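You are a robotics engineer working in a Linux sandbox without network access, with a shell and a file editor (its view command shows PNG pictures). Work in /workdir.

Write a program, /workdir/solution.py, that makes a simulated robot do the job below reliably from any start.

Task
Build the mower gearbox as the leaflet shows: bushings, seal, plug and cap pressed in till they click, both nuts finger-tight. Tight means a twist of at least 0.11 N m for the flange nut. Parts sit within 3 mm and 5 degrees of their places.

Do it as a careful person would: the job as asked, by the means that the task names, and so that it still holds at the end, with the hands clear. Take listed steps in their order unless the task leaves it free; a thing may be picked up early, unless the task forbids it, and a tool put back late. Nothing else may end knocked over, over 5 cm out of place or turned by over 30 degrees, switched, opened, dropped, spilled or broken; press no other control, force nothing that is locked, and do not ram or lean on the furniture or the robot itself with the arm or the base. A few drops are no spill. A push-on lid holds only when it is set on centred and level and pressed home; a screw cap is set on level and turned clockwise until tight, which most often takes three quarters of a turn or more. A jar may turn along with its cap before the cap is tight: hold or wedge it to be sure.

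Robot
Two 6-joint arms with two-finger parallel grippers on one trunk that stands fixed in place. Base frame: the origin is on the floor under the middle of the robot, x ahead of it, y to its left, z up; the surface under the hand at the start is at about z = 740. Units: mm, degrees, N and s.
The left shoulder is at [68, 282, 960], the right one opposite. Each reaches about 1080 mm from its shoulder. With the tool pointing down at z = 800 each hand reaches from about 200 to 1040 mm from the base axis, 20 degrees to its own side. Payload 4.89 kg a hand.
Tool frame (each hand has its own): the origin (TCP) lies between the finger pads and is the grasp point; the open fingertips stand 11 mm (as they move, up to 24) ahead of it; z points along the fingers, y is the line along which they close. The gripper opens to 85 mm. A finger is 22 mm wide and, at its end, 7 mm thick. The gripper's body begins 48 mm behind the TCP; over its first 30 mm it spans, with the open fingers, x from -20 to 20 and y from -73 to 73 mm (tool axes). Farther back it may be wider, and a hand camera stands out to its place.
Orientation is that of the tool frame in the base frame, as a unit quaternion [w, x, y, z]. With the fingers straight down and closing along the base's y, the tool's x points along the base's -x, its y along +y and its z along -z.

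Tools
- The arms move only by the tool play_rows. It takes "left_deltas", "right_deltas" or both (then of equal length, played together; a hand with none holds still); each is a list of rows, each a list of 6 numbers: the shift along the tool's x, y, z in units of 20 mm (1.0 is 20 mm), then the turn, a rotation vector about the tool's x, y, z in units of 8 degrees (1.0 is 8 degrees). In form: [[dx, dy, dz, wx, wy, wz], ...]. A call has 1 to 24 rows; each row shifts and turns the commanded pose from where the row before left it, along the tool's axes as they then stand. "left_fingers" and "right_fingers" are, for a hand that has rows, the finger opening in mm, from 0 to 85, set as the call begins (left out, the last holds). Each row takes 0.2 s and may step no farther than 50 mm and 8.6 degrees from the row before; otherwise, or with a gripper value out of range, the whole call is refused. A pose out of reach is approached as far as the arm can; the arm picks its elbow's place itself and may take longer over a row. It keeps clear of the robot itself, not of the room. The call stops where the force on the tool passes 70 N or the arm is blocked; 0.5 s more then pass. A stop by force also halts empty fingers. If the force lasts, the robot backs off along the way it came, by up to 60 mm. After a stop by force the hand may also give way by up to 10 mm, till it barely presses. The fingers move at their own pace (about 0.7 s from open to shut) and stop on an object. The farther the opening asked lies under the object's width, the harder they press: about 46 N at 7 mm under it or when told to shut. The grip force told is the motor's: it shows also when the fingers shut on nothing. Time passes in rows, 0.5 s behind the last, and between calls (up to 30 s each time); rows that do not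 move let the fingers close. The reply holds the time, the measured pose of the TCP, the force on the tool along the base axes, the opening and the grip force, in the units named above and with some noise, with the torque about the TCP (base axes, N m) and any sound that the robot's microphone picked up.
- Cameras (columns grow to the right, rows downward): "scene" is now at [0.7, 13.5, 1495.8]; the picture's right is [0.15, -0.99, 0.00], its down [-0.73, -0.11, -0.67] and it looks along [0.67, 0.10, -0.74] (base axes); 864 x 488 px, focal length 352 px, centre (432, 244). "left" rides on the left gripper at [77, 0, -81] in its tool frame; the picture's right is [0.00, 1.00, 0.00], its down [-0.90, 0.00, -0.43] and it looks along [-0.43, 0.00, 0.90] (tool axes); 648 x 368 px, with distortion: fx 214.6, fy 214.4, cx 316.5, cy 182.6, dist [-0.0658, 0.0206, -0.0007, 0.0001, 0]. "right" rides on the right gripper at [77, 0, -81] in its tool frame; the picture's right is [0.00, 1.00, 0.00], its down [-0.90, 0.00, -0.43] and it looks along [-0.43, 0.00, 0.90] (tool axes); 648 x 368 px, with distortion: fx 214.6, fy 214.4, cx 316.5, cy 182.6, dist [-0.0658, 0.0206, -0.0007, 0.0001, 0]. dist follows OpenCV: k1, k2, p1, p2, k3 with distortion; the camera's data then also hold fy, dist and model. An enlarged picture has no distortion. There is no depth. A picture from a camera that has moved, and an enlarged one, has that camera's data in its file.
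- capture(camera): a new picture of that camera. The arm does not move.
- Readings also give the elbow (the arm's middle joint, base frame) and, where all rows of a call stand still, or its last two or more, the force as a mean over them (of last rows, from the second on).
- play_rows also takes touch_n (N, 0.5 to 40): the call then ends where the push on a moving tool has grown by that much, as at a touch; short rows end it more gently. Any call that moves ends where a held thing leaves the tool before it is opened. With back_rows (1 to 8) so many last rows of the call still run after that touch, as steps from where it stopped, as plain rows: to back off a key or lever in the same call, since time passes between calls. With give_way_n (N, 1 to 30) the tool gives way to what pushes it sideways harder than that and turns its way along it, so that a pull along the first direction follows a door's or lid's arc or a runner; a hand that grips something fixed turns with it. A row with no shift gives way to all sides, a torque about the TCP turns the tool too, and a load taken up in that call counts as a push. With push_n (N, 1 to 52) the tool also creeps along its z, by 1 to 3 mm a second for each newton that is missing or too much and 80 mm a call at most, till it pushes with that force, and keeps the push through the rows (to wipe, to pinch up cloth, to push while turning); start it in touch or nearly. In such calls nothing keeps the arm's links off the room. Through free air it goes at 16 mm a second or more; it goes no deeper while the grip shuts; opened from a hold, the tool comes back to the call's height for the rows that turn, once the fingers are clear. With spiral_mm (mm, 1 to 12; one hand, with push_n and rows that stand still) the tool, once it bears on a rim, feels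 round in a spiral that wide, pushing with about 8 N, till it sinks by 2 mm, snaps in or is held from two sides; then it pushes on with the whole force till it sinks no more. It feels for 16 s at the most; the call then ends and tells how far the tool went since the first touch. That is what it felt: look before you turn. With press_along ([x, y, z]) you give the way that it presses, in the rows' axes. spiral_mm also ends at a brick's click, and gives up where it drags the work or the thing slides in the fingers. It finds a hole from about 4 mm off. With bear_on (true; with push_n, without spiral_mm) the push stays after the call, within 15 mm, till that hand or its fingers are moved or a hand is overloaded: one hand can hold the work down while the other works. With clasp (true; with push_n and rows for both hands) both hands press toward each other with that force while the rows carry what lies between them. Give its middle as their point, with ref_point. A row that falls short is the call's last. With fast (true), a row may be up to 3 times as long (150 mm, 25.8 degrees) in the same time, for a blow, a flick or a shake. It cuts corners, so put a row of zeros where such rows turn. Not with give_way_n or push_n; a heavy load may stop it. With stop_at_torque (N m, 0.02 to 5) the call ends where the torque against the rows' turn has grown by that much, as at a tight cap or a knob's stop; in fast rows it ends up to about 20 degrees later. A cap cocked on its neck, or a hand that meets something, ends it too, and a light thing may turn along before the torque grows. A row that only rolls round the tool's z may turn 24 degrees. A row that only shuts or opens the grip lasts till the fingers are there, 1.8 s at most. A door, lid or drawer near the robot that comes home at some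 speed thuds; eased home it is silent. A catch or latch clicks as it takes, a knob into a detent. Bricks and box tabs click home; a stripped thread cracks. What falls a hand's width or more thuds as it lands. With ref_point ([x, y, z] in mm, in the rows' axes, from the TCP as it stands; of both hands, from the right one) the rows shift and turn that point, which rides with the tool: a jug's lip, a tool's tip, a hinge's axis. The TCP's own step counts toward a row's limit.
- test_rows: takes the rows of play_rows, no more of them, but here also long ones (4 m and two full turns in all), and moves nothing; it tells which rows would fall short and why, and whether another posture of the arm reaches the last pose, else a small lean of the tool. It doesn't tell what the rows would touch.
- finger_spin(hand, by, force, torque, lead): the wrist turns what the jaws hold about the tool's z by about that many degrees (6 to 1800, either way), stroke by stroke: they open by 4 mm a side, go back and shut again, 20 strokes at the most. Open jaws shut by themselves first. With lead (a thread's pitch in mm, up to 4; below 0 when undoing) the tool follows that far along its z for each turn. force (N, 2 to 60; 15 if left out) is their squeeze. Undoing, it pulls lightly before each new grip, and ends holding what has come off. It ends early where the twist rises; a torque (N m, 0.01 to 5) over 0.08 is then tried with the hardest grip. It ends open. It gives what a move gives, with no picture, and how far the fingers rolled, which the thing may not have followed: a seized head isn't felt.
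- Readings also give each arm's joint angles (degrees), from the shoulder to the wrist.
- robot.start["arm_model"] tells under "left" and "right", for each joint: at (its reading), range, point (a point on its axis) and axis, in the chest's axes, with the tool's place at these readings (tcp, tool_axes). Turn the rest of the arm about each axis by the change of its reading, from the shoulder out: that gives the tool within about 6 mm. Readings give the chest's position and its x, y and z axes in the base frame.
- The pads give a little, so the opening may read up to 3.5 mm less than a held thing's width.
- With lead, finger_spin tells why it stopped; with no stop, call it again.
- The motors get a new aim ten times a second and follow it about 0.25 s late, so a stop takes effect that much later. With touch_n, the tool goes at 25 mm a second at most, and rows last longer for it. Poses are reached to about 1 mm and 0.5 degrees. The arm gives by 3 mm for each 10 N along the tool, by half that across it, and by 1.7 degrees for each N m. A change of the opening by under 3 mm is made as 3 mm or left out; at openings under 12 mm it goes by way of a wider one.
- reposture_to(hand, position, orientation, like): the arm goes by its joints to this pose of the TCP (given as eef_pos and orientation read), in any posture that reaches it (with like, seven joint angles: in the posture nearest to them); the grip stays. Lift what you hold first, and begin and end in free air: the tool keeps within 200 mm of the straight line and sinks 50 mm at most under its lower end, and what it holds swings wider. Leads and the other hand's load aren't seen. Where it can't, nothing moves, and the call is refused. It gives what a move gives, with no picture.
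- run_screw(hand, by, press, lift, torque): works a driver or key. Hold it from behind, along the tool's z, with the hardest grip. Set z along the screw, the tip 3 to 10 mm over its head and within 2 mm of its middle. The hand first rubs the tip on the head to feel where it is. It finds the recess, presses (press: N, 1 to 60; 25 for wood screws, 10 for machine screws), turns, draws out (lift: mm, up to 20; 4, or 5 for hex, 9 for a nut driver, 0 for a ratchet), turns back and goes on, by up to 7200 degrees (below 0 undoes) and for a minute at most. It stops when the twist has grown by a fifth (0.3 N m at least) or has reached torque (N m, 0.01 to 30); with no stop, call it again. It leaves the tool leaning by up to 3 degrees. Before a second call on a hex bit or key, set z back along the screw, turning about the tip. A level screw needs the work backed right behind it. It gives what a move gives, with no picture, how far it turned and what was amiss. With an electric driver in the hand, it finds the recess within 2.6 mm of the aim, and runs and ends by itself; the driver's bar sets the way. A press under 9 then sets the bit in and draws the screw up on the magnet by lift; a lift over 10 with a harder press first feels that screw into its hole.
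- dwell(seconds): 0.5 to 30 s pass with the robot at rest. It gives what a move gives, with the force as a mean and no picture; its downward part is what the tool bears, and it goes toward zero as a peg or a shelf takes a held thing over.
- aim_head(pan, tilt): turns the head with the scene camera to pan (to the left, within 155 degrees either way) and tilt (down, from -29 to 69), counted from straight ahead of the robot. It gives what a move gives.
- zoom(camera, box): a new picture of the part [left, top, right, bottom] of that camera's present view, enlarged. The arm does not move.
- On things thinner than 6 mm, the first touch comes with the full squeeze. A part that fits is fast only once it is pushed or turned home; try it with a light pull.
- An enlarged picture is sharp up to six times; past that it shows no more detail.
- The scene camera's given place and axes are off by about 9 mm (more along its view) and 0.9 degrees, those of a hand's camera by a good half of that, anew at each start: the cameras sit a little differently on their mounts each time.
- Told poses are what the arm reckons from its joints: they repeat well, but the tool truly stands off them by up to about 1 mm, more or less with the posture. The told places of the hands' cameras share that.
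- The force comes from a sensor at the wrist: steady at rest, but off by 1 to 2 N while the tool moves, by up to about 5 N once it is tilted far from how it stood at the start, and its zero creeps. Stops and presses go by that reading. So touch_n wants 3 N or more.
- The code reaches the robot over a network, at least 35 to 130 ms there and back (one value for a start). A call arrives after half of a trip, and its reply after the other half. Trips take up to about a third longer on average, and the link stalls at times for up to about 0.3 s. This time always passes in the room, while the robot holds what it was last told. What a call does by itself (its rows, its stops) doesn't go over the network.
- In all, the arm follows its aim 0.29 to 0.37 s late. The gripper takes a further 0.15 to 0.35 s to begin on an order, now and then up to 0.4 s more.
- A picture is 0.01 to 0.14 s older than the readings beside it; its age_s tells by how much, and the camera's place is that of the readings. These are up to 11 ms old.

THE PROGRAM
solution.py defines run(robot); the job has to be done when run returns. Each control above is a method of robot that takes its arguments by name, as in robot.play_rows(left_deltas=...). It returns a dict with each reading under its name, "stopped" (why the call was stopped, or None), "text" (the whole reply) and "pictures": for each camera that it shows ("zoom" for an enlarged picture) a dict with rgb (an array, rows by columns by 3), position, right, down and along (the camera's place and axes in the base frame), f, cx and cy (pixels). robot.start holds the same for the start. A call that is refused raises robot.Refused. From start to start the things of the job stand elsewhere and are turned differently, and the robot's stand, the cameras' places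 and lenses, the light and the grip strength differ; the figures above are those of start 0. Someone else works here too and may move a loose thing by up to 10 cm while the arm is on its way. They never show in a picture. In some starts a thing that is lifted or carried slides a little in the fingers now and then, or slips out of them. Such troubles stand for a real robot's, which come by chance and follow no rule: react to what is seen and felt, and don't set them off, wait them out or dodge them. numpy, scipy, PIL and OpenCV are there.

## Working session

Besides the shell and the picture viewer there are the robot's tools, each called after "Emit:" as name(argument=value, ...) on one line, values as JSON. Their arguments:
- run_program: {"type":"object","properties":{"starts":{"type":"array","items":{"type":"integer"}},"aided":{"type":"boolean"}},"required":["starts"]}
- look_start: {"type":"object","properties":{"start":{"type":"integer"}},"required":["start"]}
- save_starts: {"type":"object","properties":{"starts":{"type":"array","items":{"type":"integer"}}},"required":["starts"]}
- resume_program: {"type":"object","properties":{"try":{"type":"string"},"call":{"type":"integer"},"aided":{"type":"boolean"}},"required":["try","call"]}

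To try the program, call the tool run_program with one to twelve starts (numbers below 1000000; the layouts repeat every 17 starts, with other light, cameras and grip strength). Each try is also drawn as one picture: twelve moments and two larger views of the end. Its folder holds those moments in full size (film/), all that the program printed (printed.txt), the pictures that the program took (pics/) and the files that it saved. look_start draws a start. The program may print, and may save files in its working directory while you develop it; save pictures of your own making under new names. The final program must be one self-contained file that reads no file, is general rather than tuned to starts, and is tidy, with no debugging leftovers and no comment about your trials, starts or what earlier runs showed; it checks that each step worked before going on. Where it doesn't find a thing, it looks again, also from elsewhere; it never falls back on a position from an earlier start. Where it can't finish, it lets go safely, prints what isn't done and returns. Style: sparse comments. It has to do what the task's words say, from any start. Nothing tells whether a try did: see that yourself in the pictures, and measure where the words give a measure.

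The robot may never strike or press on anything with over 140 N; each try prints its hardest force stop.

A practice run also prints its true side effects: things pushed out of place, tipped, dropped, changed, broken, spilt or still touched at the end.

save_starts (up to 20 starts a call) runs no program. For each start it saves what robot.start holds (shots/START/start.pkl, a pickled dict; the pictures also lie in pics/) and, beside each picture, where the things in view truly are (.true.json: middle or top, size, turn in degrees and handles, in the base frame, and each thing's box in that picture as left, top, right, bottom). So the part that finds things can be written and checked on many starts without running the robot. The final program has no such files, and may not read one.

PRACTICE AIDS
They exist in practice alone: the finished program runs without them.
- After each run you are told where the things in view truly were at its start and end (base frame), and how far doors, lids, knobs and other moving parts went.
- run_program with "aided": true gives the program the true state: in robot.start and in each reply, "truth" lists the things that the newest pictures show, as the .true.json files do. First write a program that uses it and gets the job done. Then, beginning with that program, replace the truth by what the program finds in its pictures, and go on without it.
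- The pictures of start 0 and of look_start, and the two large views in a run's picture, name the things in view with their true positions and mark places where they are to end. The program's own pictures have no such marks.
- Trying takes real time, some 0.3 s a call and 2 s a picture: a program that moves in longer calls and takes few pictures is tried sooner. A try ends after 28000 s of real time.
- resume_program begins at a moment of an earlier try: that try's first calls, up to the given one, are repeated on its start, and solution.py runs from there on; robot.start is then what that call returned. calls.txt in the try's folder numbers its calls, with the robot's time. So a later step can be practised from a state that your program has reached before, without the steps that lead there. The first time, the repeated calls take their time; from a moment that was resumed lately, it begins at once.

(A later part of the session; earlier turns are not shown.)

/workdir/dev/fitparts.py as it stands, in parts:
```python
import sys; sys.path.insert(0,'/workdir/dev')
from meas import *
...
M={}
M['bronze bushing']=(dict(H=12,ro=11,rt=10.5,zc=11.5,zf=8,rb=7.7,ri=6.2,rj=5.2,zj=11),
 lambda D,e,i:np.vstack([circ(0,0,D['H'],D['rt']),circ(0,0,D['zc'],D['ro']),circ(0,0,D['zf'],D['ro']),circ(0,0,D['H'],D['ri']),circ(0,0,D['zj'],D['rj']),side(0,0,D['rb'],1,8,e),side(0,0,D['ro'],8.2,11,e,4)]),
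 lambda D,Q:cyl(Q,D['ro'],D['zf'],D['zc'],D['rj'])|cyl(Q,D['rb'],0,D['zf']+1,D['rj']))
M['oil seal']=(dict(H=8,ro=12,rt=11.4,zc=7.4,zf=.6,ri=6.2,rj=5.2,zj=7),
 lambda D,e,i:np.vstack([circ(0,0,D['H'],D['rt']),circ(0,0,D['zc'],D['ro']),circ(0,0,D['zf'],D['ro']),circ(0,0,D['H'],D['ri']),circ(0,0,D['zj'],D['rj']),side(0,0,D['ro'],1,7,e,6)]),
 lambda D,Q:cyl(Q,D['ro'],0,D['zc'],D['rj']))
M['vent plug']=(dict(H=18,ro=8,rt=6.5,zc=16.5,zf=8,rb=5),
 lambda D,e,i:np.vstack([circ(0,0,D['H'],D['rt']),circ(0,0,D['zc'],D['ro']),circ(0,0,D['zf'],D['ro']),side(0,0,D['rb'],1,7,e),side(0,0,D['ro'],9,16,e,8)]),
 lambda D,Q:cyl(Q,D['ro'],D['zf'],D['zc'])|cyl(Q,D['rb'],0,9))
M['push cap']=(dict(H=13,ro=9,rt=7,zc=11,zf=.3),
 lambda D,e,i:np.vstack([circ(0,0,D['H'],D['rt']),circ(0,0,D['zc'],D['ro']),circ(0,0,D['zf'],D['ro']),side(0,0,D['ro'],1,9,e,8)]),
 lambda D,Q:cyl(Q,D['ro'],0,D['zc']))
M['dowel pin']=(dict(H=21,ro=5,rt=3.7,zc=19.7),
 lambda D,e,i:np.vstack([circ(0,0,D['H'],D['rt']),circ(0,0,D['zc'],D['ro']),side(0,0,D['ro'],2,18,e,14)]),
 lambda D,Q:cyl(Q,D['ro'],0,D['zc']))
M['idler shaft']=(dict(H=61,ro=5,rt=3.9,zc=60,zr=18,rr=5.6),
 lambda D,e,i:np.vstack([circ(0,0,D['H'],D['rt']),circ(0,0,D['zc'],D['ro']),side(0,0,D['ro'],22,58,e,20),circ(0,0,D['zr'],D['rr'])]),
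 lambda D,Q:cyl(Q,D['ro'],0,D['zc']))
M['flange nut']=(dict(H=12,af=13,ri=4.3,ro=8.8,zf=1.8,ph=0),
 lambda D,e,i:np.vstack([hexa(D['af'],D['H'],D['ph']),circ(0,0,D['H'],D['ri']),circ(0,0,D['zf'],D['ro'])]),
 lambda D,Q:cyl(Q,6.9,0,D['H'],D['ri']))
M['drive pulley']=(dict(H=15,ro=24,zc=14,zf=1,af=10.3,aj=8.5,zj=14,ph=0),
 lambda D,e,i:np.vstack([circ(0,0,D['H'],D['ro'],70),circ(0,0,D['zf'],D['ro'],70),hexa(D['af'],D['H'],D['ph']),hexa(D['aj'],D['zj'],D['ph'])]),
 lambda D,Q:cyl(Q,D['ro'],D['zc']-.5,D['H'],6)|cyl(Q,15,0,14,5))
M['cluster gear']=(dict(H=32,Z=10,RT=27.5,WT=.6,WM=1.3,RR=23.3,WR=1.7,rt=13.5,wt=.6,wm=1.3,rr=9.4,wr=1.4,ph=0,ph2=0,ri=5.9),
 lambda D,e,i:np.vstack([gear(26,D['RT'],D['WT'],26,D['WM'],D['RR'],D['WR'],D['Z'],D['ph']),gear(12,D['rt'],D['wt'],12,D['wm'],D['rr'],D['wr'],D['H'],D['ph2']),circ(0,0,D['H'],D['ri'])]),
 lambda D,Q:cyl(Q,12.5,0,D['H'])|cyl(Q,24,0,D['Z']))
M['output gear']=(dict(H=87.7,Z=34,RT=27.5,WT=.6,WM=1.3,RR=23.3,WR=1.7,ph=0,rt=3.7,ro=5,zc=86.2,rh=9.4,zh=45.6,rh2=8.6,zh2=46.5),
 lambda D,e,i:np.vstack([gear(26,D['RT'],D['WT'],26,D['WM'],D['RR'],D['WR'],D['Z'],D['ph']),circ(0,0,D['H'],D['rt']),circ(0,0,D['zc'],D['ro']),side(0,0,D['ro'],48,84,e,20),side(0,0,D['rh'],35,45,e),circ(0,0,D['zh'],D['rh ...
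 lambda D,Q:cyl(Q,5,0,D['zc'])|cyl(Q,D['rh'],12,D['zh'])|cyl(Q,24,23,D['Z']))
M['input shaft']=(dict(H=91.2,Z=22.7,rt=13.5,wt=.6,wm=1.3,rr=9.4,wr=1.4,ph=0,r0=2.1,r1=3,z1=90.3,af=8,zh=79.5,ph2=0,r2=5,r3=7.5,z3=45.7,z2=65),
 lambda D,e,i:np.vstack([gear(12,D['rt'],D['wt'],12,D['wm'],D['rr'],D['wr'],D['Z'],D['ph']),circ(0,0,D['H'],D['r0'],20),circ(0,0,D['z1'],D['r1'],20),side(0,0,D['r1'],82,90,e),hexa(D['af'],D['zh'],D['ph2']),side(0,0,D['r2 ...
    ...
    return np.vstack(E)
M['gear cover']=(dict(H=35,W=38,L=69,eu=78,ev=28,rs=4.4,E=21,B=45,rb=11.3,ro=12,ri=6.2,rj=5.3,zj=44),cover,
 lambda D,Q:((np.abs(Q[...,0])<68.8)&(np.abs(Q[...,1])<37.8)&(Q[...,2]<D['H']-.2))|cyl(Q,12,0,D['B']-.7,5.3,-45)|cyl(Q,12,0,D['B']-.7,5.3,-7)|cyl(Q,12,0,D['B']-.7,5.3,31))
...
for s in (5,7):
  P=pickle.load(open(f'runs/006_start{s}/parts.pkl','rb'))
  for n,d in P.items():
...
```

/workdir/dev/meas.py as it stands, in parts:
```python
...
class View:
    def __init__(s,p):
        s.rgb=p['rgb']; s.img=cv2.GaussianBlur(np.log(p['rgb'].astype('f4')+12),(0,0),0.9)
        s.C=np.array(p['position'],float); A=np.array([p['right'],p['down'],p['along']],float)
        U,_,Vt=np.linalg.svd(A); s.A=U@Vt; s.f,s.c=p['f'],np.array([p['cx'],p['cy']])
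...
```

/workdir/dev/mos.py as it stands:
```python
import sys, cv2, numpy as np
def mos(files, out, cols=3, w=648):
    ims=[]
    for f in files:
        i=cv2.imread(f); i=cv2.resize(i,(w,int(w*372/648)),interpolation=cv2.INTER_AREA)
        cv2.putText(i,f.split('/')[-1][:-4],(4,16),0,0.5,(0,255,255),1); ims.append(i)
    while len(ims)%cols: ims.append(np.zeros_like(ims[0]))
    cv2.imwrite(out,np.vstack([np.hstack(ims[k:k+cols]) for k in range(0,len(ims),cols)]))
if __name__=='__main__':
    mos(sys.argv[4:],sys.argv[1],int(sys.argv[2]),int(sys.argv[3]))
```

```bash
cd /workdir; cat solution.py; cat runs/007_start5/printed.txt | head -50
```

```text
import numpy as np, cv2, time, pickle
from scipy.spatial.transform import Rotation as Rot

DOWN = np.diag([-1.0, 1.0, -1.0])
def rz(a): return Rot.from_euler('z', a, degrees=True).as_matrix()
def down(yaw, pitch=0.0): return rz(yaw) @ DOWN @ Rot.from_euler('y', pitch, degrees=True).as_matrix()
def qmat(q): return Rot.from_quat([q[1], q[2], q[3], q[0]]).as_matrix()

class Bot:
    def __init__(s, robot):
        s.r = robot; s.last = robot.start; s.log=[]
    def call(s, name, **k):
        t=time.time()
        r = getattr(s.r, name)(**k)
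        if 'left_eef_pos' in r: s.last = r
        s.dt=time.time()-t
        return r
    def pose(s, h):
        return np.array(s.last[h+'_eef_pos'], float), qmat(s.last[h+'_orientation'])
    def rows(s, p0, R0, p1, R1, step=45.0, turn=8.0):
        rv = Rot.from_matrix(R0.T @ R1).as_rotvec(degrees=True)
        n = int(max(1, np.ceil(np.linalg.norm(p1-p0)/step), np.ceil(np.linalg.norm(rv)/turn)))
        out=[]; R=R0; dR=Rot.from_rotvec(rv/n, degrees=True).as_matrix()
        for i in range(n):
            out.append([*(R.T@(p1-p0)/n/20), *(rv/n/8)]); R=R@dR
        return [[float(x) for x in r] for r in out]
    def goto(s, h, p, R=None, fingers=None, step=45.0, still=0, **k):
        p0,R0 = s.pose(h)
        rows = s.rows(p0,R0,np.array(p,float),R0 if R is None else R, step)+[[0.0]*6]*still
        while rows:
            a={h+'_deltas':rows[:24]}; rows=rows[24:]
            if fingers is not None: a[h+'_fingers']=fingers
            r=s.call('play_rows', **a, **k)
            if r['stopped']: break
        return r
    def show(s,h,tag=''):
        r=s.last
        p,R=s.pose(h)
        print(tag,'t',r['time'],p,np.round(Rot.from_matrix(R@DOWN.T).as_euler('xyz',degrees=True),2),'F',r[h+'_ft_force'],'M',r[h+'_moment'],'w',r[h+'_gripper_width'],r[h+'_grip_force'],'stop',r['stopped'],'dt %.1f'%s.dt, list(r.get('pictures',{}).keys()))
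    def zoom_at(s,h,X,mag=6.0):
        p,R=s.pose(h)
        c=p+R@np.array([77,0,-81.]); A=R@np.array([-0.4314,0,0.9021]); Rr=R[:,1]; D=np.cross(A,Rr)
        d=np.array(X)-c; x=d@Rr/(d@A); y=d@D/(d@A); r2=x*x+y*y; k=1-0.0658*r2+0.0206*r2*r2
        u=316.5+214.6*x*k; v=182.6+214.4*y*k
        w=324/mag; hh=184/mag
        u=np.clip(u,w,648-w); v=np.clip(v,hh,368-hh)
        return s.call('zoom',camera=h,box=[float(u-w),float(v-hh),float(u+w),float(v+hh)])
def run(robot):
    b=Bot(robot); out=[]
    b.goto('left',[600,300,1000],down(0)); b.goto('right',[600,-100,1020],down(90,-64))
    for yaw,ws in ((90,(85,28,14)),(0,(28,))):
        for w in ws:
            b.goto('left',[600,300,1000],down(yaw),fingers=w,still=5)
            out.append((b.pose('left'),w,b.zoom_at('right',[600,300,1080],2.6)['pictures']['zoom']))
    pickle.dump(out,open('grip.pkl','wb'))
    b.goto('left',[600,600,1100]); b.goto('right',[450,-100,1000],down(0,-45))
    for yaw in (30,0,-45):
        b.goto('right',[450,-100,1000],down(yaw,-45)); robot.capture(camera='right')
```

```bash
cd /workdir; python3 dev/mos.py /tmp/a.png 2 648 runs/007_start5/pics/018_right.png runs/007_start5/pics/020_right.png runs/007_start5/pics/023_right.png runs/007_start5/pics/000_left.png; python3 dev/mos.py /tmp/b.png 2 800 runs/001_start0/pics/00[1-4]_zoom.png
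```

```text
(no output)
```

View /tmp/a.png

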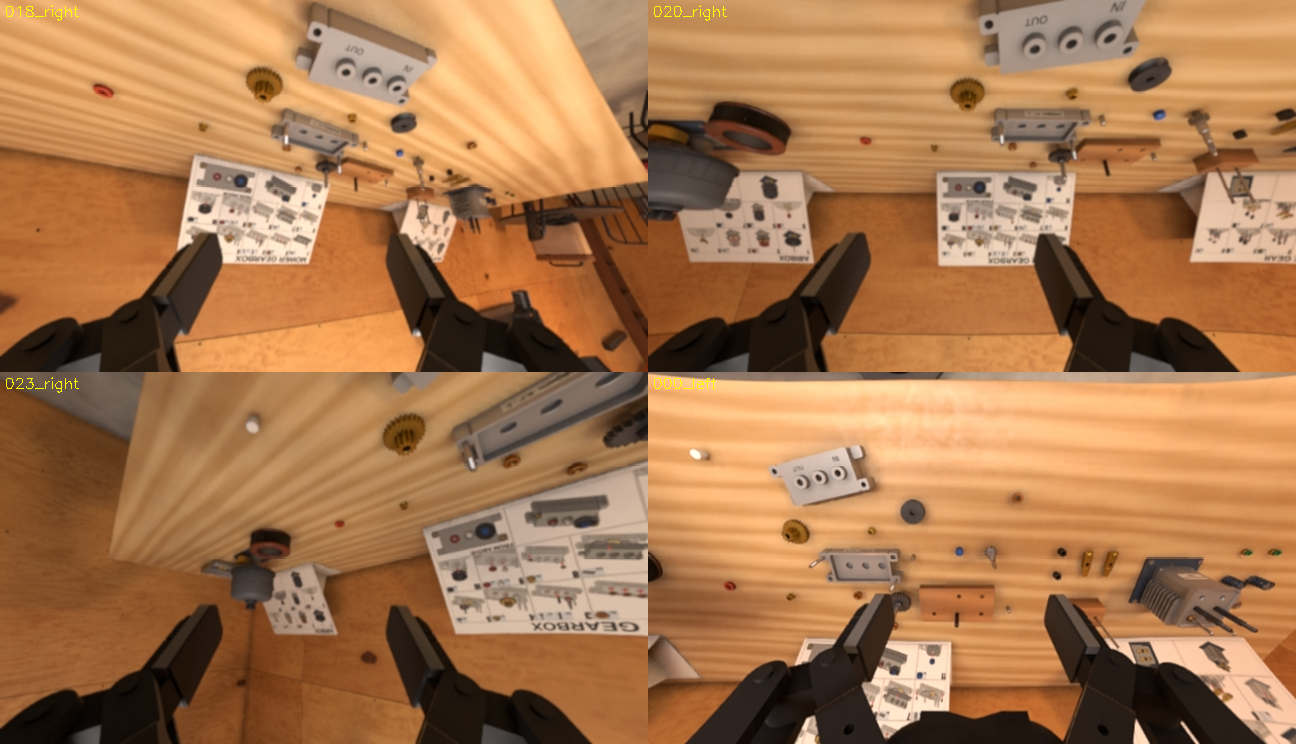

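View /tmp/b.png

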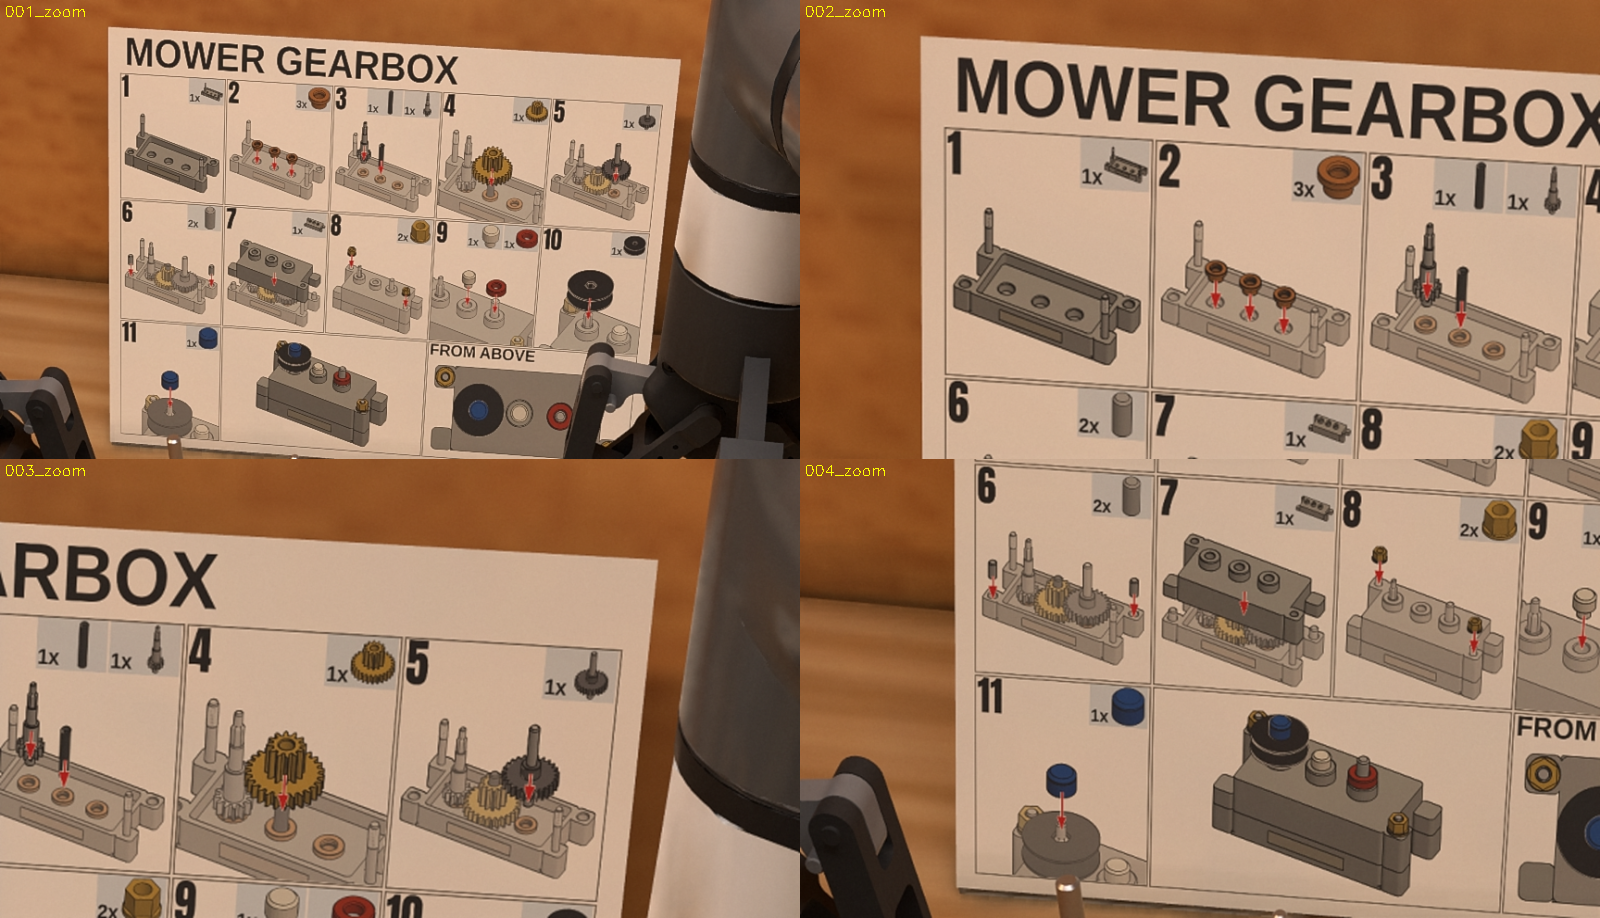

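```bash
mkdir -p /workdir/dev/src; cd /workdir/dev/src
cat > 10_geometry.py <<'EOF'
"""Builds the mower gearbox in the order of its leaflet.

Every part has an edge model that is found and fitted in the pictures of the hand cameras.
Poses are 4 x 4 matrices in mm; a part's origin is the middle of its foot, its z points up.
"""
import cv2
import numpy as np
from numpy.linalg import inv, norm
from scipy.spatial.transform import Rotation


class Trouble(Exception):
    """A step did not work out."""


# ---------------------------------------------------------------- poses

def move(x=0.0, y=0.0, z=0.0):
    T = np.eye(4)
    T[:3, 3] = x, y, z
    return T


def turn(x=0.0, y=0.0, z=0.0):
    T = np.eye(4)
    T[:3, :3] = Rotation.from_rotvec([x, y, z], degrees=True).as_matrix()
    return T


def screw(v):
    return move(*v[:3]) @ turn(*v[3:])


def gap(A, B):
    """Shift and turn that lead from A to B, in the axes of A."""
    D = inv(A) @ B
    return np.r_[D[:3, 3], Rotation.from_matrix(D[:3, :3]).as_rotvec(degrees=True)]


def apply(T, points):
    return np.asarray(points, float) @ T[:3, :3].T + T[:3, 3]


def wrap(angle, period=360.0):
    return (angle + period / 2) % period - period / 2


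def heading(T):
    q = Rotation.from_matrix(T[:3, :3]).as_quat()
    return wrap(2 * np.degrees(np.arctan2(q[2], q[3])))


def bearing(v):
    return np.degrees(np.arctan2(v[1], v[0]))


def lean(T):
    return np.degrees(np.arccos(np.clip(T[2, 2], -1, 1)))


DOWN = turn(y=180)


def tool(point, yaw, pitch=0.0):
    """Fingers down; at yaw 0 the camera is on the robot's side and a negative pitch points away from it."""
    return move(*point) @ turn(z=yaw) @ DOWN @ turn(y=pitch)

EOF
cat > 20_shapes.py <<'EOF'

# ---------------------------------------------------------------- shapes

def ring(r, z, x=0.0, y=0.0):
    a = np.linspace(0, 2 * np.pi, int(np.clip(5 * r, 20, 72)), endpoint=False)
    return np.c_[x + r * np.cos(a), y + r * np.sin(a), 0 * a + z, -np.sin(a), np.cos(a), 0 * a]


def line(a, b, pitch=2.0):
    a, d = np.array(a, float), np.subtract(b, a)
    n = max(1, round(norm(d) / pitch))
    return np.c_[a + np.outer(np.arange(n) + 0.5, d / n), np.tile(d / norm(d), (n, 1))]


def outline(corners, z, pitch=1.3):
    return np.vstack([line([*a, z], [*b, z], pitch) for a, b in zip(corners, np.roll(corners, -1, 0))])


def hexagon(flats, z):
    a = np.radians(np.arange(0, 360, 60))
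    return outline(np.c_[np.cos(a), np.sin(a)] * flats / np.sqrt(3), z)


def teeth(count, z):
    """Gear outline of module 2 with a tooth on the x axis."""
    flank = [(count - 2.6, 1.18 + count / 38), (count, 1.42), (count + 1.65, 0.6)]
    tooth = np.array([(r, -w) for r, w in flank] + flank[::-1])
    return outline(np.vstack([tooth @ turn(z=-k * 360 / count)[:2, :2] for k in range(count)]), z, 2.5)


def rod(r, z0, z1, bore=0.0, x=0.0, y=0.0):
    return x, y, r, z0, z1, bore


def box(x0, x1, y0, y1, z0, z1):
    return min(x0, x1), min(y0, y1), z0, max(x0, x1), max(y0, y1), z1


class Shape:
    """Sharp edges, rods that show their sides, and fill (rods, boxes) that only hides and hinders."""

    def __init__(self, name, edges, rods=(), fill=(), boxes=(), period=0.0):
        self.name, self.period = name, period
        self.edges = np.vstack([np.zeros((0, 6)), *edges])
        self.rods = np.reshape(rods, (-1, 6)).astype(float)
        self.tubes = np.reshape([*rods, *fill], (-1, 6)).astype(float)
        self.boxes = np.reshape(boxes, (-1, 6)).astype(float)
        skin = [ring(r, z, x, y) for x, y, r, z0, z1, _ in self.tubes for z in np.linspace(z0, z1, 2 + int(z1 - z0) // 8)]
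        for x0, y0, z0, x1, y1, z1 in self.boxes:
            corners = [(x0, y0), (x1, y0), (x1, y1), (x0, y1)]
            skin += [outline(corners, z, 3.0) for z in np.linspace(z0, z1, 2 + int(z1 - z0) // 8)]
        self.skin = np.vstack([self.edges, *skin])[:, :3]
        self.height = self.skin[:, 2].max()
        self.radius = norm(self.skin[:, :2], axis=1).max()

    def sides(self, eye):
        out = []
        for x, y, r, z0, z1, _ in self.rods:
            d = eye[:2] - (x, y)
            if norm(d) > 1.5 * r and z1 - z0 > 3:
                for a in np.arctan2(d[1], d[0]) + np.array([1, -1]) * np.arccos(r / norm(d)):
                    foot = [x + r * np.cos(a), y + r * np.sin(a)]
                    slant = norm(d) / norm([*d, eye[2] - z1])
                    out.append(line([*foot, z0 + 0.5], [*foot, z1 - 0.5], 1.2 / slant))
        return out

    def hides(self, points, eye, margin):
        """Whether the solids, grown by the margin, lie between the points and the eye."""
        p, d = points[:, None], (eye - points)[:, None] + 1e-9
        near, far = (self.boxes[:, :3] - margin - p) / d, (self.boxes[:, 3:] + margin - p) / d
        depth = np.minimum(np.maximum(near, far).min(2), 1) - np.maximum(np.minimum(near, far).max(2), 0)
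        off, flat = p[..., :2] - self.tubes[:, :2], (d[..., :2] ** 2).sum(2)
        middle = -(off * d[..., :2]).sum(2) / flat

        def half(r):
            return np.sqrt(np.maximum(middle ** 2 - ((off ** 2).sum(2) - np.maximum(r, 0) ** 2) / flat, 0))

        outer, inner = half(self.tubes[:, 2] + margin), half(self.tubes[:, 5] - margin * (self.tubes[:, 5] > 0))
        low, high = ((self.tubes[:, k] + s * margin - p[..., 2]) / d[..., 2] for k, s in ((3, -1), (4, 1)))
        a = np.maximum(np.maximum(np.minimum(low, high), middle - outer), 0)
        b = np.minimum(np.minimum(np.maximum(low, high), middle + outer), 1)
        through = b - a - np.maximum(np.minimum(b, middle + inner) - np.maximum(a, middle - inner), 0)
        return (np.hstack([depth, through]) * norm(d, axis=2) > 0.2).any(1)


BORES = (-45.0, -7.0, 31.0)
STUDS = ((-78.0, 28.0), (78.0, -28.0))
DOWEL_HOLES = ((78.0, 28.0), (-78.0, -28.0))


def ear(x, y, z):
    s = np.sign(x)
    return [line((s * 87.5, y - 5, z), (s * 87.5, y + 5, z), 1.3),
            *(line((x - 5, y + k, z), (x + 5, y + k, z), 1.3) for k in (-10, 10))]


def case_shape():
    edges, boxes = [ring(8.9, 12, x) for x in BORES], []
    for s in (1, -1):
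        edges += [line((-60, s * 38, 24), (60, s * 38, 24), 3), line((s * 69, -14, 24), (s * 69, 14, 24)),
                  line((-58, s * 32.85, 24), (58, s * 32.85, 24), 3), line((s * 63.85, -28, 24), (s * 63.85, 28, 24))]
        boxes += [box(-69, 69, s * 32.85, s * 38, 0, 24), box(s * 63.85, s * 69, -38, 38, 0, 24)]
    for x, y in STUDS + DOWEL_HOLES:
        edges += [*ear(x, y, 24), ring(3, 71, x, y) if x * y < 0 else ring(6.05, 24, x, y)]
        boxes.append(box(x - 9.5, x + 9.5, y - 10, y + 10, 0, 24))
    return Shape("case", edges, [rod(3.75, 26, 54, 0, *p) for p in STUDS],
                 [rod(4, 54, 70, 0, *p) for p in STUDS], boxes, 360)


def cover_shape():
    edges = [ring(r, z, x) for x in BORES for r, z in ((11.5, 45), (5.8, 45))]
    boxes = [box(-69, 69, -38, 38, 0, 33)]
    for s in (1, -1):
        edges += [line((-60, s * 38, 33), (60, s * 38, 33), 3), line((s * 69, -14, 33), (s * 69, 14, 33))]
    for x, y in STUDS + DOWEL_HOLES:
        top = 33 if x * y < 0 else 22
        edges += ear(x, y, top) + [ring(4.45, 33, x, y)] * (top == 33)
        boxes.append(box(x - 9.5, x + 9.5, y - 10, y + 10, 0, top))
    return Shape("cover", edges, [rod(12.4, 33, 44.1, 5.3, x) for x in BORES], (), boxes, 360)


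CASE, COVER = case_shape(), cover_shape()
BUSHING = Shape("bushing", [ring(10.8, 11.5), ring(11, 7.7), ring(6.25, 11.7), ring(5.25, 10.6)],
                [rod(11, 7.7, 11.3, 5.25), rod(7.6, 1, 7.7, 5.25)])
INPUT = Shape("input shaft",
              [teeth(12, 23.2), ring(7.5, 46.2), ring(5, 65.5), hexagon(7.95, 80.3), ring(3, 90.4), ring(2.1, 91.3)],
              [rod(7.5, 23.2, 46.2), rod(5, 46.8, 65.5), rod(3, 81.5, 90.4), rod(5, 1.2, 12.5)],
              [rod(12, 13, 23.2), rod(4.1, 65.5, 80.3)], period=60)
IDLER = Shape("idler shaft", [ring(3.8, 55), ring(4.95, 53.75)], [rod(4.95, 13, 53.75)], [rod(4.95, 0, 13)])
CLUSTER = Shape("cluster gear", [teeth(26, 10), teeth(12, 32), ring(5.9, 32)],
                fill=[rod(26, 0, 10, 5.3), rod(12.5, 10, 32, 5.9)], period=180)
OUTPUT = Shape("output gear", [teeth(26, 34.9), ring(9.4, 46), ring(8.6, 46.8), ring(4.96, 86.2), ring(3.6, 87.7)],
               [rod(9.4, 34.9, 46), rod(4.96, 46.8, 86.2), rod(5, 1.2, 12.5)],
               [rod(26, 25, 34.9), rod(9.4, 12.5, 25)], period=360 / 26)
DOWEL = Shape("dowel pin", [ring(3.7, 21.2), ring(5, 19.8)], [rod(5, 1.3, 19.8)])
NUT = Shape("flange nut", [hexagon(13.5, 12), ring(4.4, 12), ring(8.75, 1.8)],
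            fill=[rod(6.9, 1.8, 12, 4.4), rod(8.75, 0, 1.8, 4.4)], period=60)
PLUG = Shape("vent plug", [ring(6.5, 17.8), ring(8, 16.3), ring(8, 8)], [rod(8, 8, 16.3), rod(5.1, 1, 8)])
SEAL = Shape("oil seal", [ring(11.4, 8), ring(12.1, 7.1), ring(12.1, 0.6), ring(6.3, 8), ring(5.3, 7)],
             [rod(12.1, 0.6, 7.1, 5.3)])
PULLEY = Shape("pulley", [ring(23.9, 15), ring(23.9, 1), hexagon(10.6, 15), hexagon(8.5, 13.8)],
               fill=[rod(23.9, 13.5, 15, 6), rod(23.9, 0, 1.5, 4.3), rod(16, 1.5, 13.5, 4.9)], period=60)
CAP = Shape("push cap", [ring(7, 12.3), ring(9, 10.3), ring(9, 0.3)], [rod(9, 0.3, 10.3)])


def fingertip(opening):
    """How far the fingertips stand ahead of the TCP."""
    return np.interp(opening, [0, 12, 20, 30, 40, 55, 70, 85], [23.4, 24, 24, 23.4, 22.6, 20.2, 16.2, 11])


def gripper_boxes(opening):
    y, tip = opening / 2, fingertip(opening)
    boxes = [box(-21, 21, -75, 75, -100, -48), box(-56, 40, -40, 40, -240, -80), box(40, 101, -17, 17, -125, -80)]
    for s in (1, -1):
        boxes += [box(-11, 11, s * y, s * (y + 7.5), tip - 38, tip),
                  box(-11, 11, s * y, s * (y + 14), tip - 42, tip - 6),
                  box(-20, 20, s * min(y + 5, 24), s * (y + 33), -48, tip - 39),
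                  box(-20, 20, s * min(y + 5, 14), s * min(y + 44, 75), -48, min(tip - 52, -34))]
    return np.array(boxes)


class Thing:
    def __init__(self, shape, T):
        self.shape, self.T = shape, T

    @property
    def place(self):
        return self.T[:3, 3]

    @property
    def middle(self):
        return apply(self.T, [0, 0, self.shape.height / 2])

    def skin(self):
        return apply(self.T, self.shape.skin)

    def hides(self, points, eye, margin):
        back = inv(self.T)
        return self.shape.hides(apply(back, points), apply(back, eye), margin)

    def edges(self, eye, others=()):
        """Points and directions of the edges that the eye sees."""
        local = np.vstack([self.shape.edges, *self.shape.sides(apply(inv(self.T), eye))])
        points, along = apply(self.T, local[:, :3]), local[:, 3:] @ self.T[:3, :3].T
        seen = ~self.hides(points, eye, -0.15)
        for other in others:
            if other is not self and seen.any():
                seen[seen] = ~other.hides(points[seen], eye, 0.6)
        return points[seen], along[seen]

EOF
cat > 30_vision.py <<'EOF'

# ---------------------------------------------------------------- vision

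def edge_field(image, faint):
    """Edge direction as a doubled angle; its length nears 1 on edges that are stronger than faint."""
    gx, gy = (cv2.Sobel(image, cv2.CV_32F, k, 1 - k, scale=1 / 8) for k in (1, 0))
    xx, yy, xy = (cv2.transform(a * b, np.ones((1, 3))) for a, b in ((gx, gx), (gy, gy), (gx, gy)))
    return cv2.divide(cv2.merge([xx - yy, 2 * xy]), cv2.merge([xx + yy + faint ** 2] * 2))


def doubled(normals):
    return np.stack([normals[..., 0] ** 2 - normals[..., 1] ** 2, 2 * normals[..., 0] * normals[..., 1]], -1)


def sample(image, uv):
    grid = np.float32(uv).reshape(-1, uv.shape[-2], 2)
    out = cv2.remap(image, grid, None, cv2.INTER_LINEAR, borderMode=cv2.BORDER_REPLICATE)
    return out.reshape(*uv.shape[:-1], -1)


def told_pose(picture):
    T = move(*picture["position"])
    T[:3, :3] = Rotation.from_matrix(np.c_[picture["right"], picture["down"], picture["along"]]).as_matrix()
    return T


class View:
    """An enlarged picture. fix is the camera's own correction, blockers are the things that stood before it."""

    def __init__(self, picture, fix, blockers=()):
        self.rgb, self.told, self.fix, self.blockers = picture["rgb"], told_pose(picture), fix, list(blockers)
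        self.K = np.array([[picture["f"], 0, picture["cx"]], [0, picture["f"], picture["cy"]], [0, 0, 1]])
        self.image = cv2.GaussianBlur(np.log(np.float32(self.rgb) + 12), (0, 0), 0.9)
        self.field = edge_field(self.image, 0.02)

    @property
    def T(self):
        return self.told @ self.fix

    @property
    def eye(self):
        return self.T[:3, 3]

    def project(self, points):
        q = apply(inv(self.T), points) @ self.K.T
        return q[..., :2] / np.maximum(q[..., 2:], 1.0)

    def shows(self, uv):
        return ((uv > 3) & (uv < np.array(self.rgb.shape[1::-1]) - 4)).all(-1)

    def trace(self, thing, others=()):
        """The visible edge points, their pixels and their normals in the picture."""
        points, along = thing.edges(self.eye, [*self.blockers, *others])
        uv = self.project(points)
        t = self.project(points + 0.1 * along) - uv
        normals = np.c_[t[:, 1], -t[:, 0]] / (norm(t, axis=1)[:, None] + 1e-9)
        keep = self.shows(uv)
        return points[keep], uv[keep], normals[keep]

    def support(self, thing, others=()):
        """From 0 where the picture has nothing to do with the thing to 1 where it shows all its edges."""
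        _, uv, normals = self.trace(thing, others)
        if len(uv) < 12:
            return 0.0
        return float((sample(self.field, uv) * doubled(normals)).sum(1).mean())

    def seek(self, uv, normals, span):
        """Distance along each normal to the likeliest edge, and that edge's strength."""
        t = np.arange(-span - 1, span + 1.01, 0.5)
        spots, beside = uv[:, None] + t[:, None] * normals[:, None], normals[:, None, ::-1] * (1, -1)
        profile = sum(sample(self.image, spots + k * beside) for k in (-1.5, 0, 1.5)) / 3
        slope, t = norm(profile[:, 2:] - profile[:, :-2], axis=2), t[2:-2]
        a, b, c = slope[:, :-2], slope[:, 1:-1], slope[:, 2:]
        merit = ((b >= a) & (b >= c)) * np.minimum(b, 0.06) * np.exp(-(t / span) ** 2)
        k = np.arange(len(uv)), merit.argmax(1)
        shift = t[k[1]] + 0.25 * (a[k] - c[k]) / np.minimum(a[k] - 2 * b[k] + c[k], -1e-6)
        return shift, b[k] * (merit[k] > 0)

    def colour(self, points):
        return np.median(sample(self.rgb, self.project(points)), axis=0)


def fit(thing, views, slack, spans=(1.0, 0.6, 0.4, 0.3), others=(), calibrate=False):
    """Moves the thing onto its edges and returns its support.

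    slack: how far it may be off (mm and degrees, its own axes); spans: the search distances in mm.
    With calibrate the camera's correction is fitted too.
    """
    start, fix = thing.T, views[0].fix
    weight = 1 / np.r_[slack, [4, 4, 4, 0.6, 0.6, 0.6] if calibrate else []]
    for span in spans:
        rows, shifts, trust, scales = [], [], [], []
        for view in views:
            points, uv, normals = view.trace(thing, others)
            if len(uv) < 8:
                continue
            T = view.T
            q = apply(inv(T), points)
            scale = view.K[0, 0] / q[:, 2]
            reach = max(span * np.median(scale), 2.0)
            shift, strength = view.seek(uv, normals, reach)
            pull = np.c_[normals, -(normals * q[:, :2]).sum(1) / q[:, 2]] * scale[:, None] @ T[:3, :3].T
            rows.append(np.hstack([
                sign * np.c_[pull @ F[:3, :3], np.radians(np.cross(points - F[:3, 3], pull)) @ F[:3, :3]]
                for sign, F in [(1, thing.T), (-1, T)][:1 + calibrate]]))
            shifts.append(shift)
            trust.append(np.minimum(strength / 0.04, 1) ** 2 * (strength > 0.008))
            scales.append(np.full(len(uv), max(reach / 4, 0.5)))
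        if not rows:
            return 0.0
        A, b, trust, scales = np.vstack(rows), *map(np.concatenate, (shifts, trust, scales))
        drift = np.r_[gap(start, thing.T), gap(np.eye(4), fix) if calibrate else []]
        step = np.zeros(len(weight))
        for ease in (3, 1.5, 1, 1):
            w = 0.3 * trust / (1 + ((b - A @ step) / (ease * scales)) ** 2)
            step = np.linalg.solve(A.T * w @ A + np.diag(weight ** 2), A.T * w @ b - weight ** 2 * drift)
        thing.T = thing.T @ screw(step[:6])
        if calibrate:
            fix[:] = fix @ screw(step[6:])
    return float(np.mean([view.support(thing, others) for view in views]))


def best_of(thing, view, poses, others=()):
    thing.T = max(poses, key=lambda T: view.support(Thing(thing.shape, T), others))


def fit_phase(thing, view, others=()):
    """Turns a toothed or six-sided thing about its axis till it matches best."""
    period, step = min(thing.shape.period, 180), 40 / thing.shape.radius
    if period:
        best_of(thing, view, [thing.T @ turn(z=a) for a in np.arange(-period / 2, period / 2, step)], others)


class TopView:
    """The edges of some views, laid on level planes of a patch of the bench; res is in mm a pixel."""

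    def __init__(self, views, low, high, res, bench):
        self.low, self.res, self.bench = np.array(low, float), res, bench
        self.size = tuple(int(n) for n in np.subtract(high, low) / res)
        self.sheets, self.levels = [self.flatten(view) for view in views], {}

    def flatten(self, view):
        h, w = view.rgb.shape[:2]
        eye, T = view.eye, view.T
        rays = np.array([[0, 0, 1], [w, 0, 1], [0, h, 1], [w, h, 1]]) @ (T[:3, :3] @ inv(view.K)).T
        corners = eye[:2] + rays[:, :2] * (eye[2] - self.bench) / np.maximum(-rays[:, 2:], 0.3)
        low = np.maximum(corners.min(0), self.low - 80)
        size = np.maximum((np.minimum(corners.max(0), self.low + np.array(self.size) * self.res + 80) - low) / self.res, 8)
        size = int(size[0]), int(size[1])
        H = view.K @ inv(T)[:3] @ np.array([[self.res, 0, low[0]], [0, self.res, low[1]], [0, 0, self.bench], [0, 0, 1]])
        shrink = self.res * view.K[0, 0] / (eye[2] - self.bench)
        image = cv2.GaussianBlur(view.image, (0, 0), 0.5 * shrink) if shrink > 1.3 else view.image
        image = cv2.warpPerspective(image, H, size, flags=cv2.INTER_LINEAR | cv2.WARP_INVERSE_MAP,
                                    borderMode=cv2.BORDER_REPLICATE)
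        valid = np.ones((h, w), "f4")
        for blocker in view.blockers:
            for b in blocker.shape.boxes:
                q = apply(inv(T) @ blocker.T, np.stack(np.meshgrid(*b.reshape(2, 3).T), -1).reshape(-1, 3)) @ view.K.T
                if q[:, 2].min() > 5:
                    cv2.fillConvexPoly(valid, cv2.convexHull(np.int32(q[:, :2] / q[:, 2:])), 0)
        valid = cv2.warpPerspective(valid, H, size, flags=cv2.INTER_NEAREST | cv2.WARP_INVERSE_MAP)
        valid = cv2.erode(valid, np.ones((5, 5)))
        field = edge_field(image, 0.035)
        field -= cv2.blur(field, (13, 13)) * 0.7
        return np.dstack([field * valid[..., None], valid]), low, eye

    def level(self, z):
        if z not in self.levels:
            total = 0
            for sheet, low, eye in self.sheets:
                k = (eye[2] - self.bench) / (eye[2] - self.bench - z)
                M = np.c_[k * np.eye(2), (eye[:2] + k * (self.low - eye[:2]) - low) / self.res]
                total = total + cv2.warpAffine(sheet, M, self.size, flags=cv2.INTER_LINEAR | cv2.WARP_INVERSE_MAP)
            self.levels[z] = total[..., :2] / np.maximum(total[..., 2:], 1)
        return self.levels[z]

    def heat(self, points, along):
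        """How well these edges, given about a point of the bench, match at each place."""
        flat = norm(along[:, :2], axis=1) > 0.7
        points, along = points[flat], along[flat, :2] / norm(along[flat, :2], axis=1)[:, None]
        heat, left = 0, np.ones(len(points), bool)
        while left.any():
            layer = left & (points[:, 2] > points[left, 2].max() - 4 * self.res)
            left &= ~layer
            xy, votes = points[layer, :2] / self.res, -doubled(along[layer])
            half = int(np.abs(xy).max()) + 2
            kernel = np.zeros((2 * half + 1, 2 * half + 1, 2), "f4")
            cell, part = np.int32(np.floor(xy)) + half, xy % 1
            for i, j in np.ndindex(2, 2):
                share = np.abs(1 - i - part[:, 0]) * np.abs(1 - j - part[:, 1])
                np.add.at(kernel, (cell[:, 1] + j, cell[:, 0] + i), votes * share[:, None])
            level = self.level(round(points[layer, 2].mean() / self.res) * self.res)
            padded = cv2.copyMakeBorder(level, half, half, half, half, cv2.BORDER_CONSTANT)
            heat = heat + cv2.matchTemplate(padded, kernel, cv2.TM_CCORR)
        return heat / len(points)

    def find(self, shape, stances, count=1, eye=(0, 0, 2000)):
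        """The best matches as (score, thing); a stance is a pose about a point of the bench."""
        best, which = np.full(self.size[::-1], -1, "f4"), np.zeros(self.size[::-1], int)
        for k, stance in enumerate(stances):
            heat = self.heat(*Thing(shape, stance).edges(np.array(eye, float)))
            which[heat > best] = k
            best = np.maximum(best, heat)
        found = []
        for _ in range(count):
            j, i = np.unravel_index(best.argmax(), best.shape)
            spot = move(*(self.low + self.res * np.array([i, j])), self.bench)
            found.append((float(best[j, i]), Thing(shape, spot @ stances[which[j, i]])))
            cv2.circle(best, (int(i), int(j)), int(min(shape.radius + 4, 40) / self.res), -1, -1)
        return found

EOF
cd /workdir; cat > dev/build.py <<'EOF'
import sys,glob
def source(tail=None, upto='99'):
    s=''.join(open(f).read() for f in sorted(glob.glob('/workdir/dev/src/*.py')) if f.split('/')[-1][:2]<=upto)
    return s+(open(tail).read() if tail else '')
if __name__=='__main__':
    s=source(sys.argv[1] if len(sys.argv)>1 else None); compile(s,'solution.py','exec')
    open('/workdir/solution.py','w').write(s); print(len(s.splitlines()),'lines')
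EOF
cat > dev/S.py <<'EOF'
import sys,pickle,glob,json,time; sys.path.insert(0,'/workdir/dev')
from build import source
open('/tmp/_sol.py','w').write(source())
exec(compile(source(),'/tmp/_sol.py','exec'))
np.set_printoptions(suppress=True,precision=2,linewidth=200)
def draw(view,things,others=(),sc=1,col=(0,255,0),im=None):
    if im is None: im=cv2.resize(view.rgb[...,::-1],None,fx=sc,fy=sc,interpolation=cv2.INTER_CUBIC).copy()
    for t in things:
        for q in view.trace(t,others)[1]: cv2.circle(im,tuple((((q+.5)*sc-.5)*16).astype(int).tolist()),12,col,-1,cv2.LINE_AA,4)
    return im
def sheet(ims,cols,path='/tmp/a.png',w=None):
    w=w or ims[0].shape[1]; h=int(ims[0].shape[0]*w/ims[0].shape[1]); ims=[cv2.resize(i,(w,h),interpolation=cv2.INTER_AREA) for i in ims]
    while len(ims)%cols: ims.append(ims[0]*0)
    cv2.imwrite(path,np.vstack([np.hstack(ims[k:k+cols]) for k in range(0,len(ims),cols)]))
def label(im,t): cv2.putText(im,t,(4,18),0,.55,(0,0,0),3); cv2.putText(im,t,(4,18),0,.55,(0,255,255),1); return im
NAMES={'gear case':CASE,'gear cover':COVER,'bronze bushing':BUSHING,'input shaft':INPUT,'idler shaft':IDLER,'cluster gear':CLUSTER,'output gear':OUTPUT,'dowel pin':DOWEL,'flange nut':NUT,'vent plug':PLUG,'oil seal':SEAL,'drive pulley':PULLEY,'push cap':CAP}
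def truth(start):
    out=[]
    for f in glob.glob(f'/workdir/shots/{start%17}/pics/*.true.json'):
        for t in json.load(open(f))['things']:
            if not any(o['name']==t['name'] and o['centre']==t['centre'] for o in out): out.append(t)
    return out
EOF
cat > /tmp/t1.py <<'EOF'
exec(open('/workdir/dev/S.py').read())
CAL={5:np.array([-3.19,1.62,-0.75,-0.08,0.04,-0.28]),7:np.array([1.01,4.86,-6.07,0.72,-0.35,0.19])}
ims=[]
for s in (5,7):
    P=pickle.load(open(f'runs/006_start{s}/parts.pkl','rb'))
    for n,d in P.items():
        sh=NAMES[n]; c=d['t']['centre']; fix=screw(CAL[s]); V=[View(p,fix) for p in d['v']]
        t0=time.time(); r=sh.radius+20; res=np.clip(sh.radius/50,.3,1.5)
        tv=TopView(V[:1],np.array(c[:2])-r,np.array(c[:2])+r,res,740)
        z=d['t']['foot_top_z'][0]-740
        per=sh.period; yaws=np.arange(0,per,np.degrees(2.5*res/sh.radius)) if per else [0]
        (sc,t),=tv.find(sh,[move(z=z)@turn(z=a) for a in yaws]); t1=time.time()
        p0=t.place.copy(); q=fit(t,V[:1],[2,2,.1,.01,.01,3]); t2=time.time()
        out=[]
        for v in V[1:]:
            u=Thing(sh,t.T); q2=fit(u,[v],[2,2,.1,.01,.01,3]); out.append((round(q2,2),(u.place-t.place)[:2]))
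        print(s,n,len(yaws),'heat %.2f sup %.2f'%(sc,q),t.place-[*c[:2],740],'yaw %.1f %.1f'%(heading(t.T),wrap(heading(t.T)-d['t']['yaw']-90,per or 360)),out,'%.2f %.2f s'%(t1-t0,t2-t1))
        if s==5: ims+=[draw(V[0],[t])[:,114:534],draw(V[1],[t])[:,114:534]]
sheet(ims,6,w=300)
EOF
python3 /tmp/t1.py
```

```text
5 gear cover 159 heat 0.60 sup 0.90 [ 1.02  1.06 -0.13] yaw -78.8 -89.8 [(0.82, array([-0.26, -0.14])), (0.65, array([0.51, 0.08]))] 2.26 0.01 s
5 cluster gear 63 heat 0.58 sup 0.76 [ 0.95  0.86 -0.01] yaw 79.9 -28.1 [(0.72, array([-0.12,  0.37])), (0.67, array([-0.04,  0.38]))] 0.55 0.01 s
5 drive pulley 21 heat 0.63 sup 0.97 [ 1.04  1.16 -0.04] yaw 17.4 -0.6 [(0.93, array([-0.48,  0.09])), (0.83, array([-0.01, -0.27]))] 0.11 0.01 s
5 input shaft 20 heat 0.55 sup 0.85 [0.94 1.22 0.  ] yaw 22.0 -30.0 [(0.69, array([-0.09,  0.23])), (0.53, array([-0.42,  0.18])), (0.64, array([-0.37,  0.04])), (0.82, array([-0.43, -0.18]))] 0.54 0.01 s
5 output gear 5 heat 0.65 sup 0.94 [ 1.    0.95 -0.01] yaw 5.2 0.3 [(0.74, array([-0.33,  0.21])), (0.67, array([-0.03,  0.37])), (0.71, array([-0.15,  0.1 ])), (0.83, array([-0.08,  0.2 ]))] 0.06 0.01 s
5 idler shaft 1 heat 0.57 sup 0.99 [1.   0.82 6.  ] yaw -0.0 -0.0 [(0.88, array([-0.6 , -0.23])), (0.77, array([0.88, 1.52])), (0.75, array([0.97, 1.65])), (1.0, array([-0.87, -0.79]))] 0.01 0.00 s
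7 bronze bushing 1 heat 0.61 sup 0.96 [1.03 1.47 0.01] yaw -0.0 85.0 [(0.84, array([ 0.23, -0.36])), (0.76, array([-0.63,  0.  ]))] 0.01 0.01 s
7 flange nut 13 heat 0.48 sup 0.93 [-0.    1.33  0.01] yaw 27.7 -0.3 [(0.85, array([-0.18, -0.26])), (0.39, array([-0.06, -0.17]))] 0.10 0.00 s
7 oil seal 1 heat 0.55 sup 0.98 [0.31 1.54 0.03] yaw -0.0 16.0 [(0.92, array([-0.36,  0.12])), (0.84, array([-0.53, -0.78]))] 0.01 0.01 s
7 vent plug 1 heat 0.46 sup 0.85 [ 0.68  1.09 -0.03] yaw -0.0 -127.0 [(0.88, array([-0.01, -0.01])), (0.8, array([0.07, 0.37]))] 0.02 0.00 s
7 dowel pin 1 heat 0.57 sup 0.94 [ 0.76  0.82 -0.  ] yaw 0.0 -123.0 [(0.81, array([-0.14, -0.16])), (0.76, array([-0.51,  0.55]))] 0.01 0.00 sTraceback (most recent call last):
  File "/tmp/t1.py", line 10, in <module>
    z=d['t']['foot_top_z'][0]-740
      ~~~~~~^^^^^^^^^^^^^^
KeyError: 'foot_top_z'
```

```bash
cd /workdir; sed -i "s/z=d\['t'\]\['foot_top_z'\]\[0\]-740/z=d['t'].get('foot_top_z',[740])[0]-740/; s/wrap(heading(t.T)-d\['t'\]\['yaw'\]-90/wrap(heading(t.T)-d['t'].get('yaw',0)-90/; s/q=fit(t,V\[:1\],\[2,2,.1,.01,.01,3\]); t2/fit(t,V[:1],[2,2,.1,.01,.01,3]); fit_phase(t,V[0]); q=fit(t,V[:1],[2,2,.1,.01,.01,3]); t2/" /tmp/t1.py; python3 /tmp/t1.py
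```

```text
5 gear cover 159 heat 0.60 sup 0.91 [ 1.01  1.08 -0.25] yaw -78.8 -89.8 [(0.82, array([-0.22, -0.17])), (0.65, array([0.71, 0.07]))] 1.80 0.35 s
5 cluster gear 63 heat 0.58 sup 0.89 [ 0.95  0.86 -0.01] yaw 107.6 -0.4 [(0.81, array([-0.14,  0.37])), (0.72, array([-0.01,  0.43]))] 0.44 0.04 s
5 drive pulley 21 heat 0.63 sup 0.97 [ 1.03  1.16 -0.08] yaw 17.9 -0.1 [(0.94, array([-0.45,  0.1 ])), (0.83, array([ 0.02, -0.32]))] 0.09 0.02 s
5 input shaft 20 heat 0.55 sup 0.86 [0.95 1.21 0.01] yaw -8.0 0.0 [(0.7, array([-0.1 ,  0.22])), (0.52, array([-0.42,  0.17])), (0.65, array([-0.37,  0.04])), (0.82, array([-0.43, -0.17]))] 0.47 0.01 s
5 output gear 5 heat 0.65 sup 0.94 [ 1.    0.95 -0.02] yaw 5.2 0.3 [(0.74, array([-0.32,  0.21])), (0.67, array([-0.04,  0.35])), (0.71, array([-0.16,  0.08])), (0.83, array([-0.09,  0.18]))] 0.05 0.01 s
5 idler shaft 1 heat 0.57 sup 0.99 [1.   0.82 6.  ] yaw 0.0 0.0 [(0.88, array([-0.6 , -0.23])), (0.76, array([0.87, 1.49])), (0.75, array([0.97, 1.65])), (1.0, array([-0.87, -0.78]))] 0.01 0.01 s
7 bronze bushing 1 heat 0.61 sup 0.97 [1.04 1.51 0.01] yaw -0.0 85.0 [(0.84, array([ 0.21, -0.4 ])), (0.76, array([-0.64, -0.04]))] 0.01 0.01 s
7 flange nut 13 heat 0.48 sup 0.92 [-0.01  1.33  0.01] yaw 27.2 -0.8 [(0.85, array([-0.18, -0.26])), (0.39, array([-0.07, -0.17]))] 0.09 0.01 s
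7 oil seal 1 heat 0.55 sup 0.98 [0.31 1.54 0.05] yaw 0.0 16.0 [(0.92, array([-0.37,  0.12])), (0.84, array([-0.56, -0.82]))] 0.01 0.01 s
7 vent plug 1 heat 0.46 sup 0.85 [ 0.68  1.09 -0.06] yaw 0.0 -127.0 [(0.88, array([ 0.  , -0.01])), (0.8, array([0.05, 0.34]))] 0.01 0.01 s
7 dowel pin 1 heat 0.57 sup 0.94 [ 0.76  0.82 -0.  ] yaw 0.0 -123.0 [(0.81, array([-0.14, -0.16])), (0.76, array([-0.51,  0.55]))] 0.01 0.01 s
7 push cap 1 heat 0.47 sup 0.97 [ 0.77  0.75 -0.08] yaw 0.0 -90.0 [(0.85, array([ 0.37, -0.3 ])), (0.75, array([-0.13,  0.17]))] 0.02 0.01 s
```

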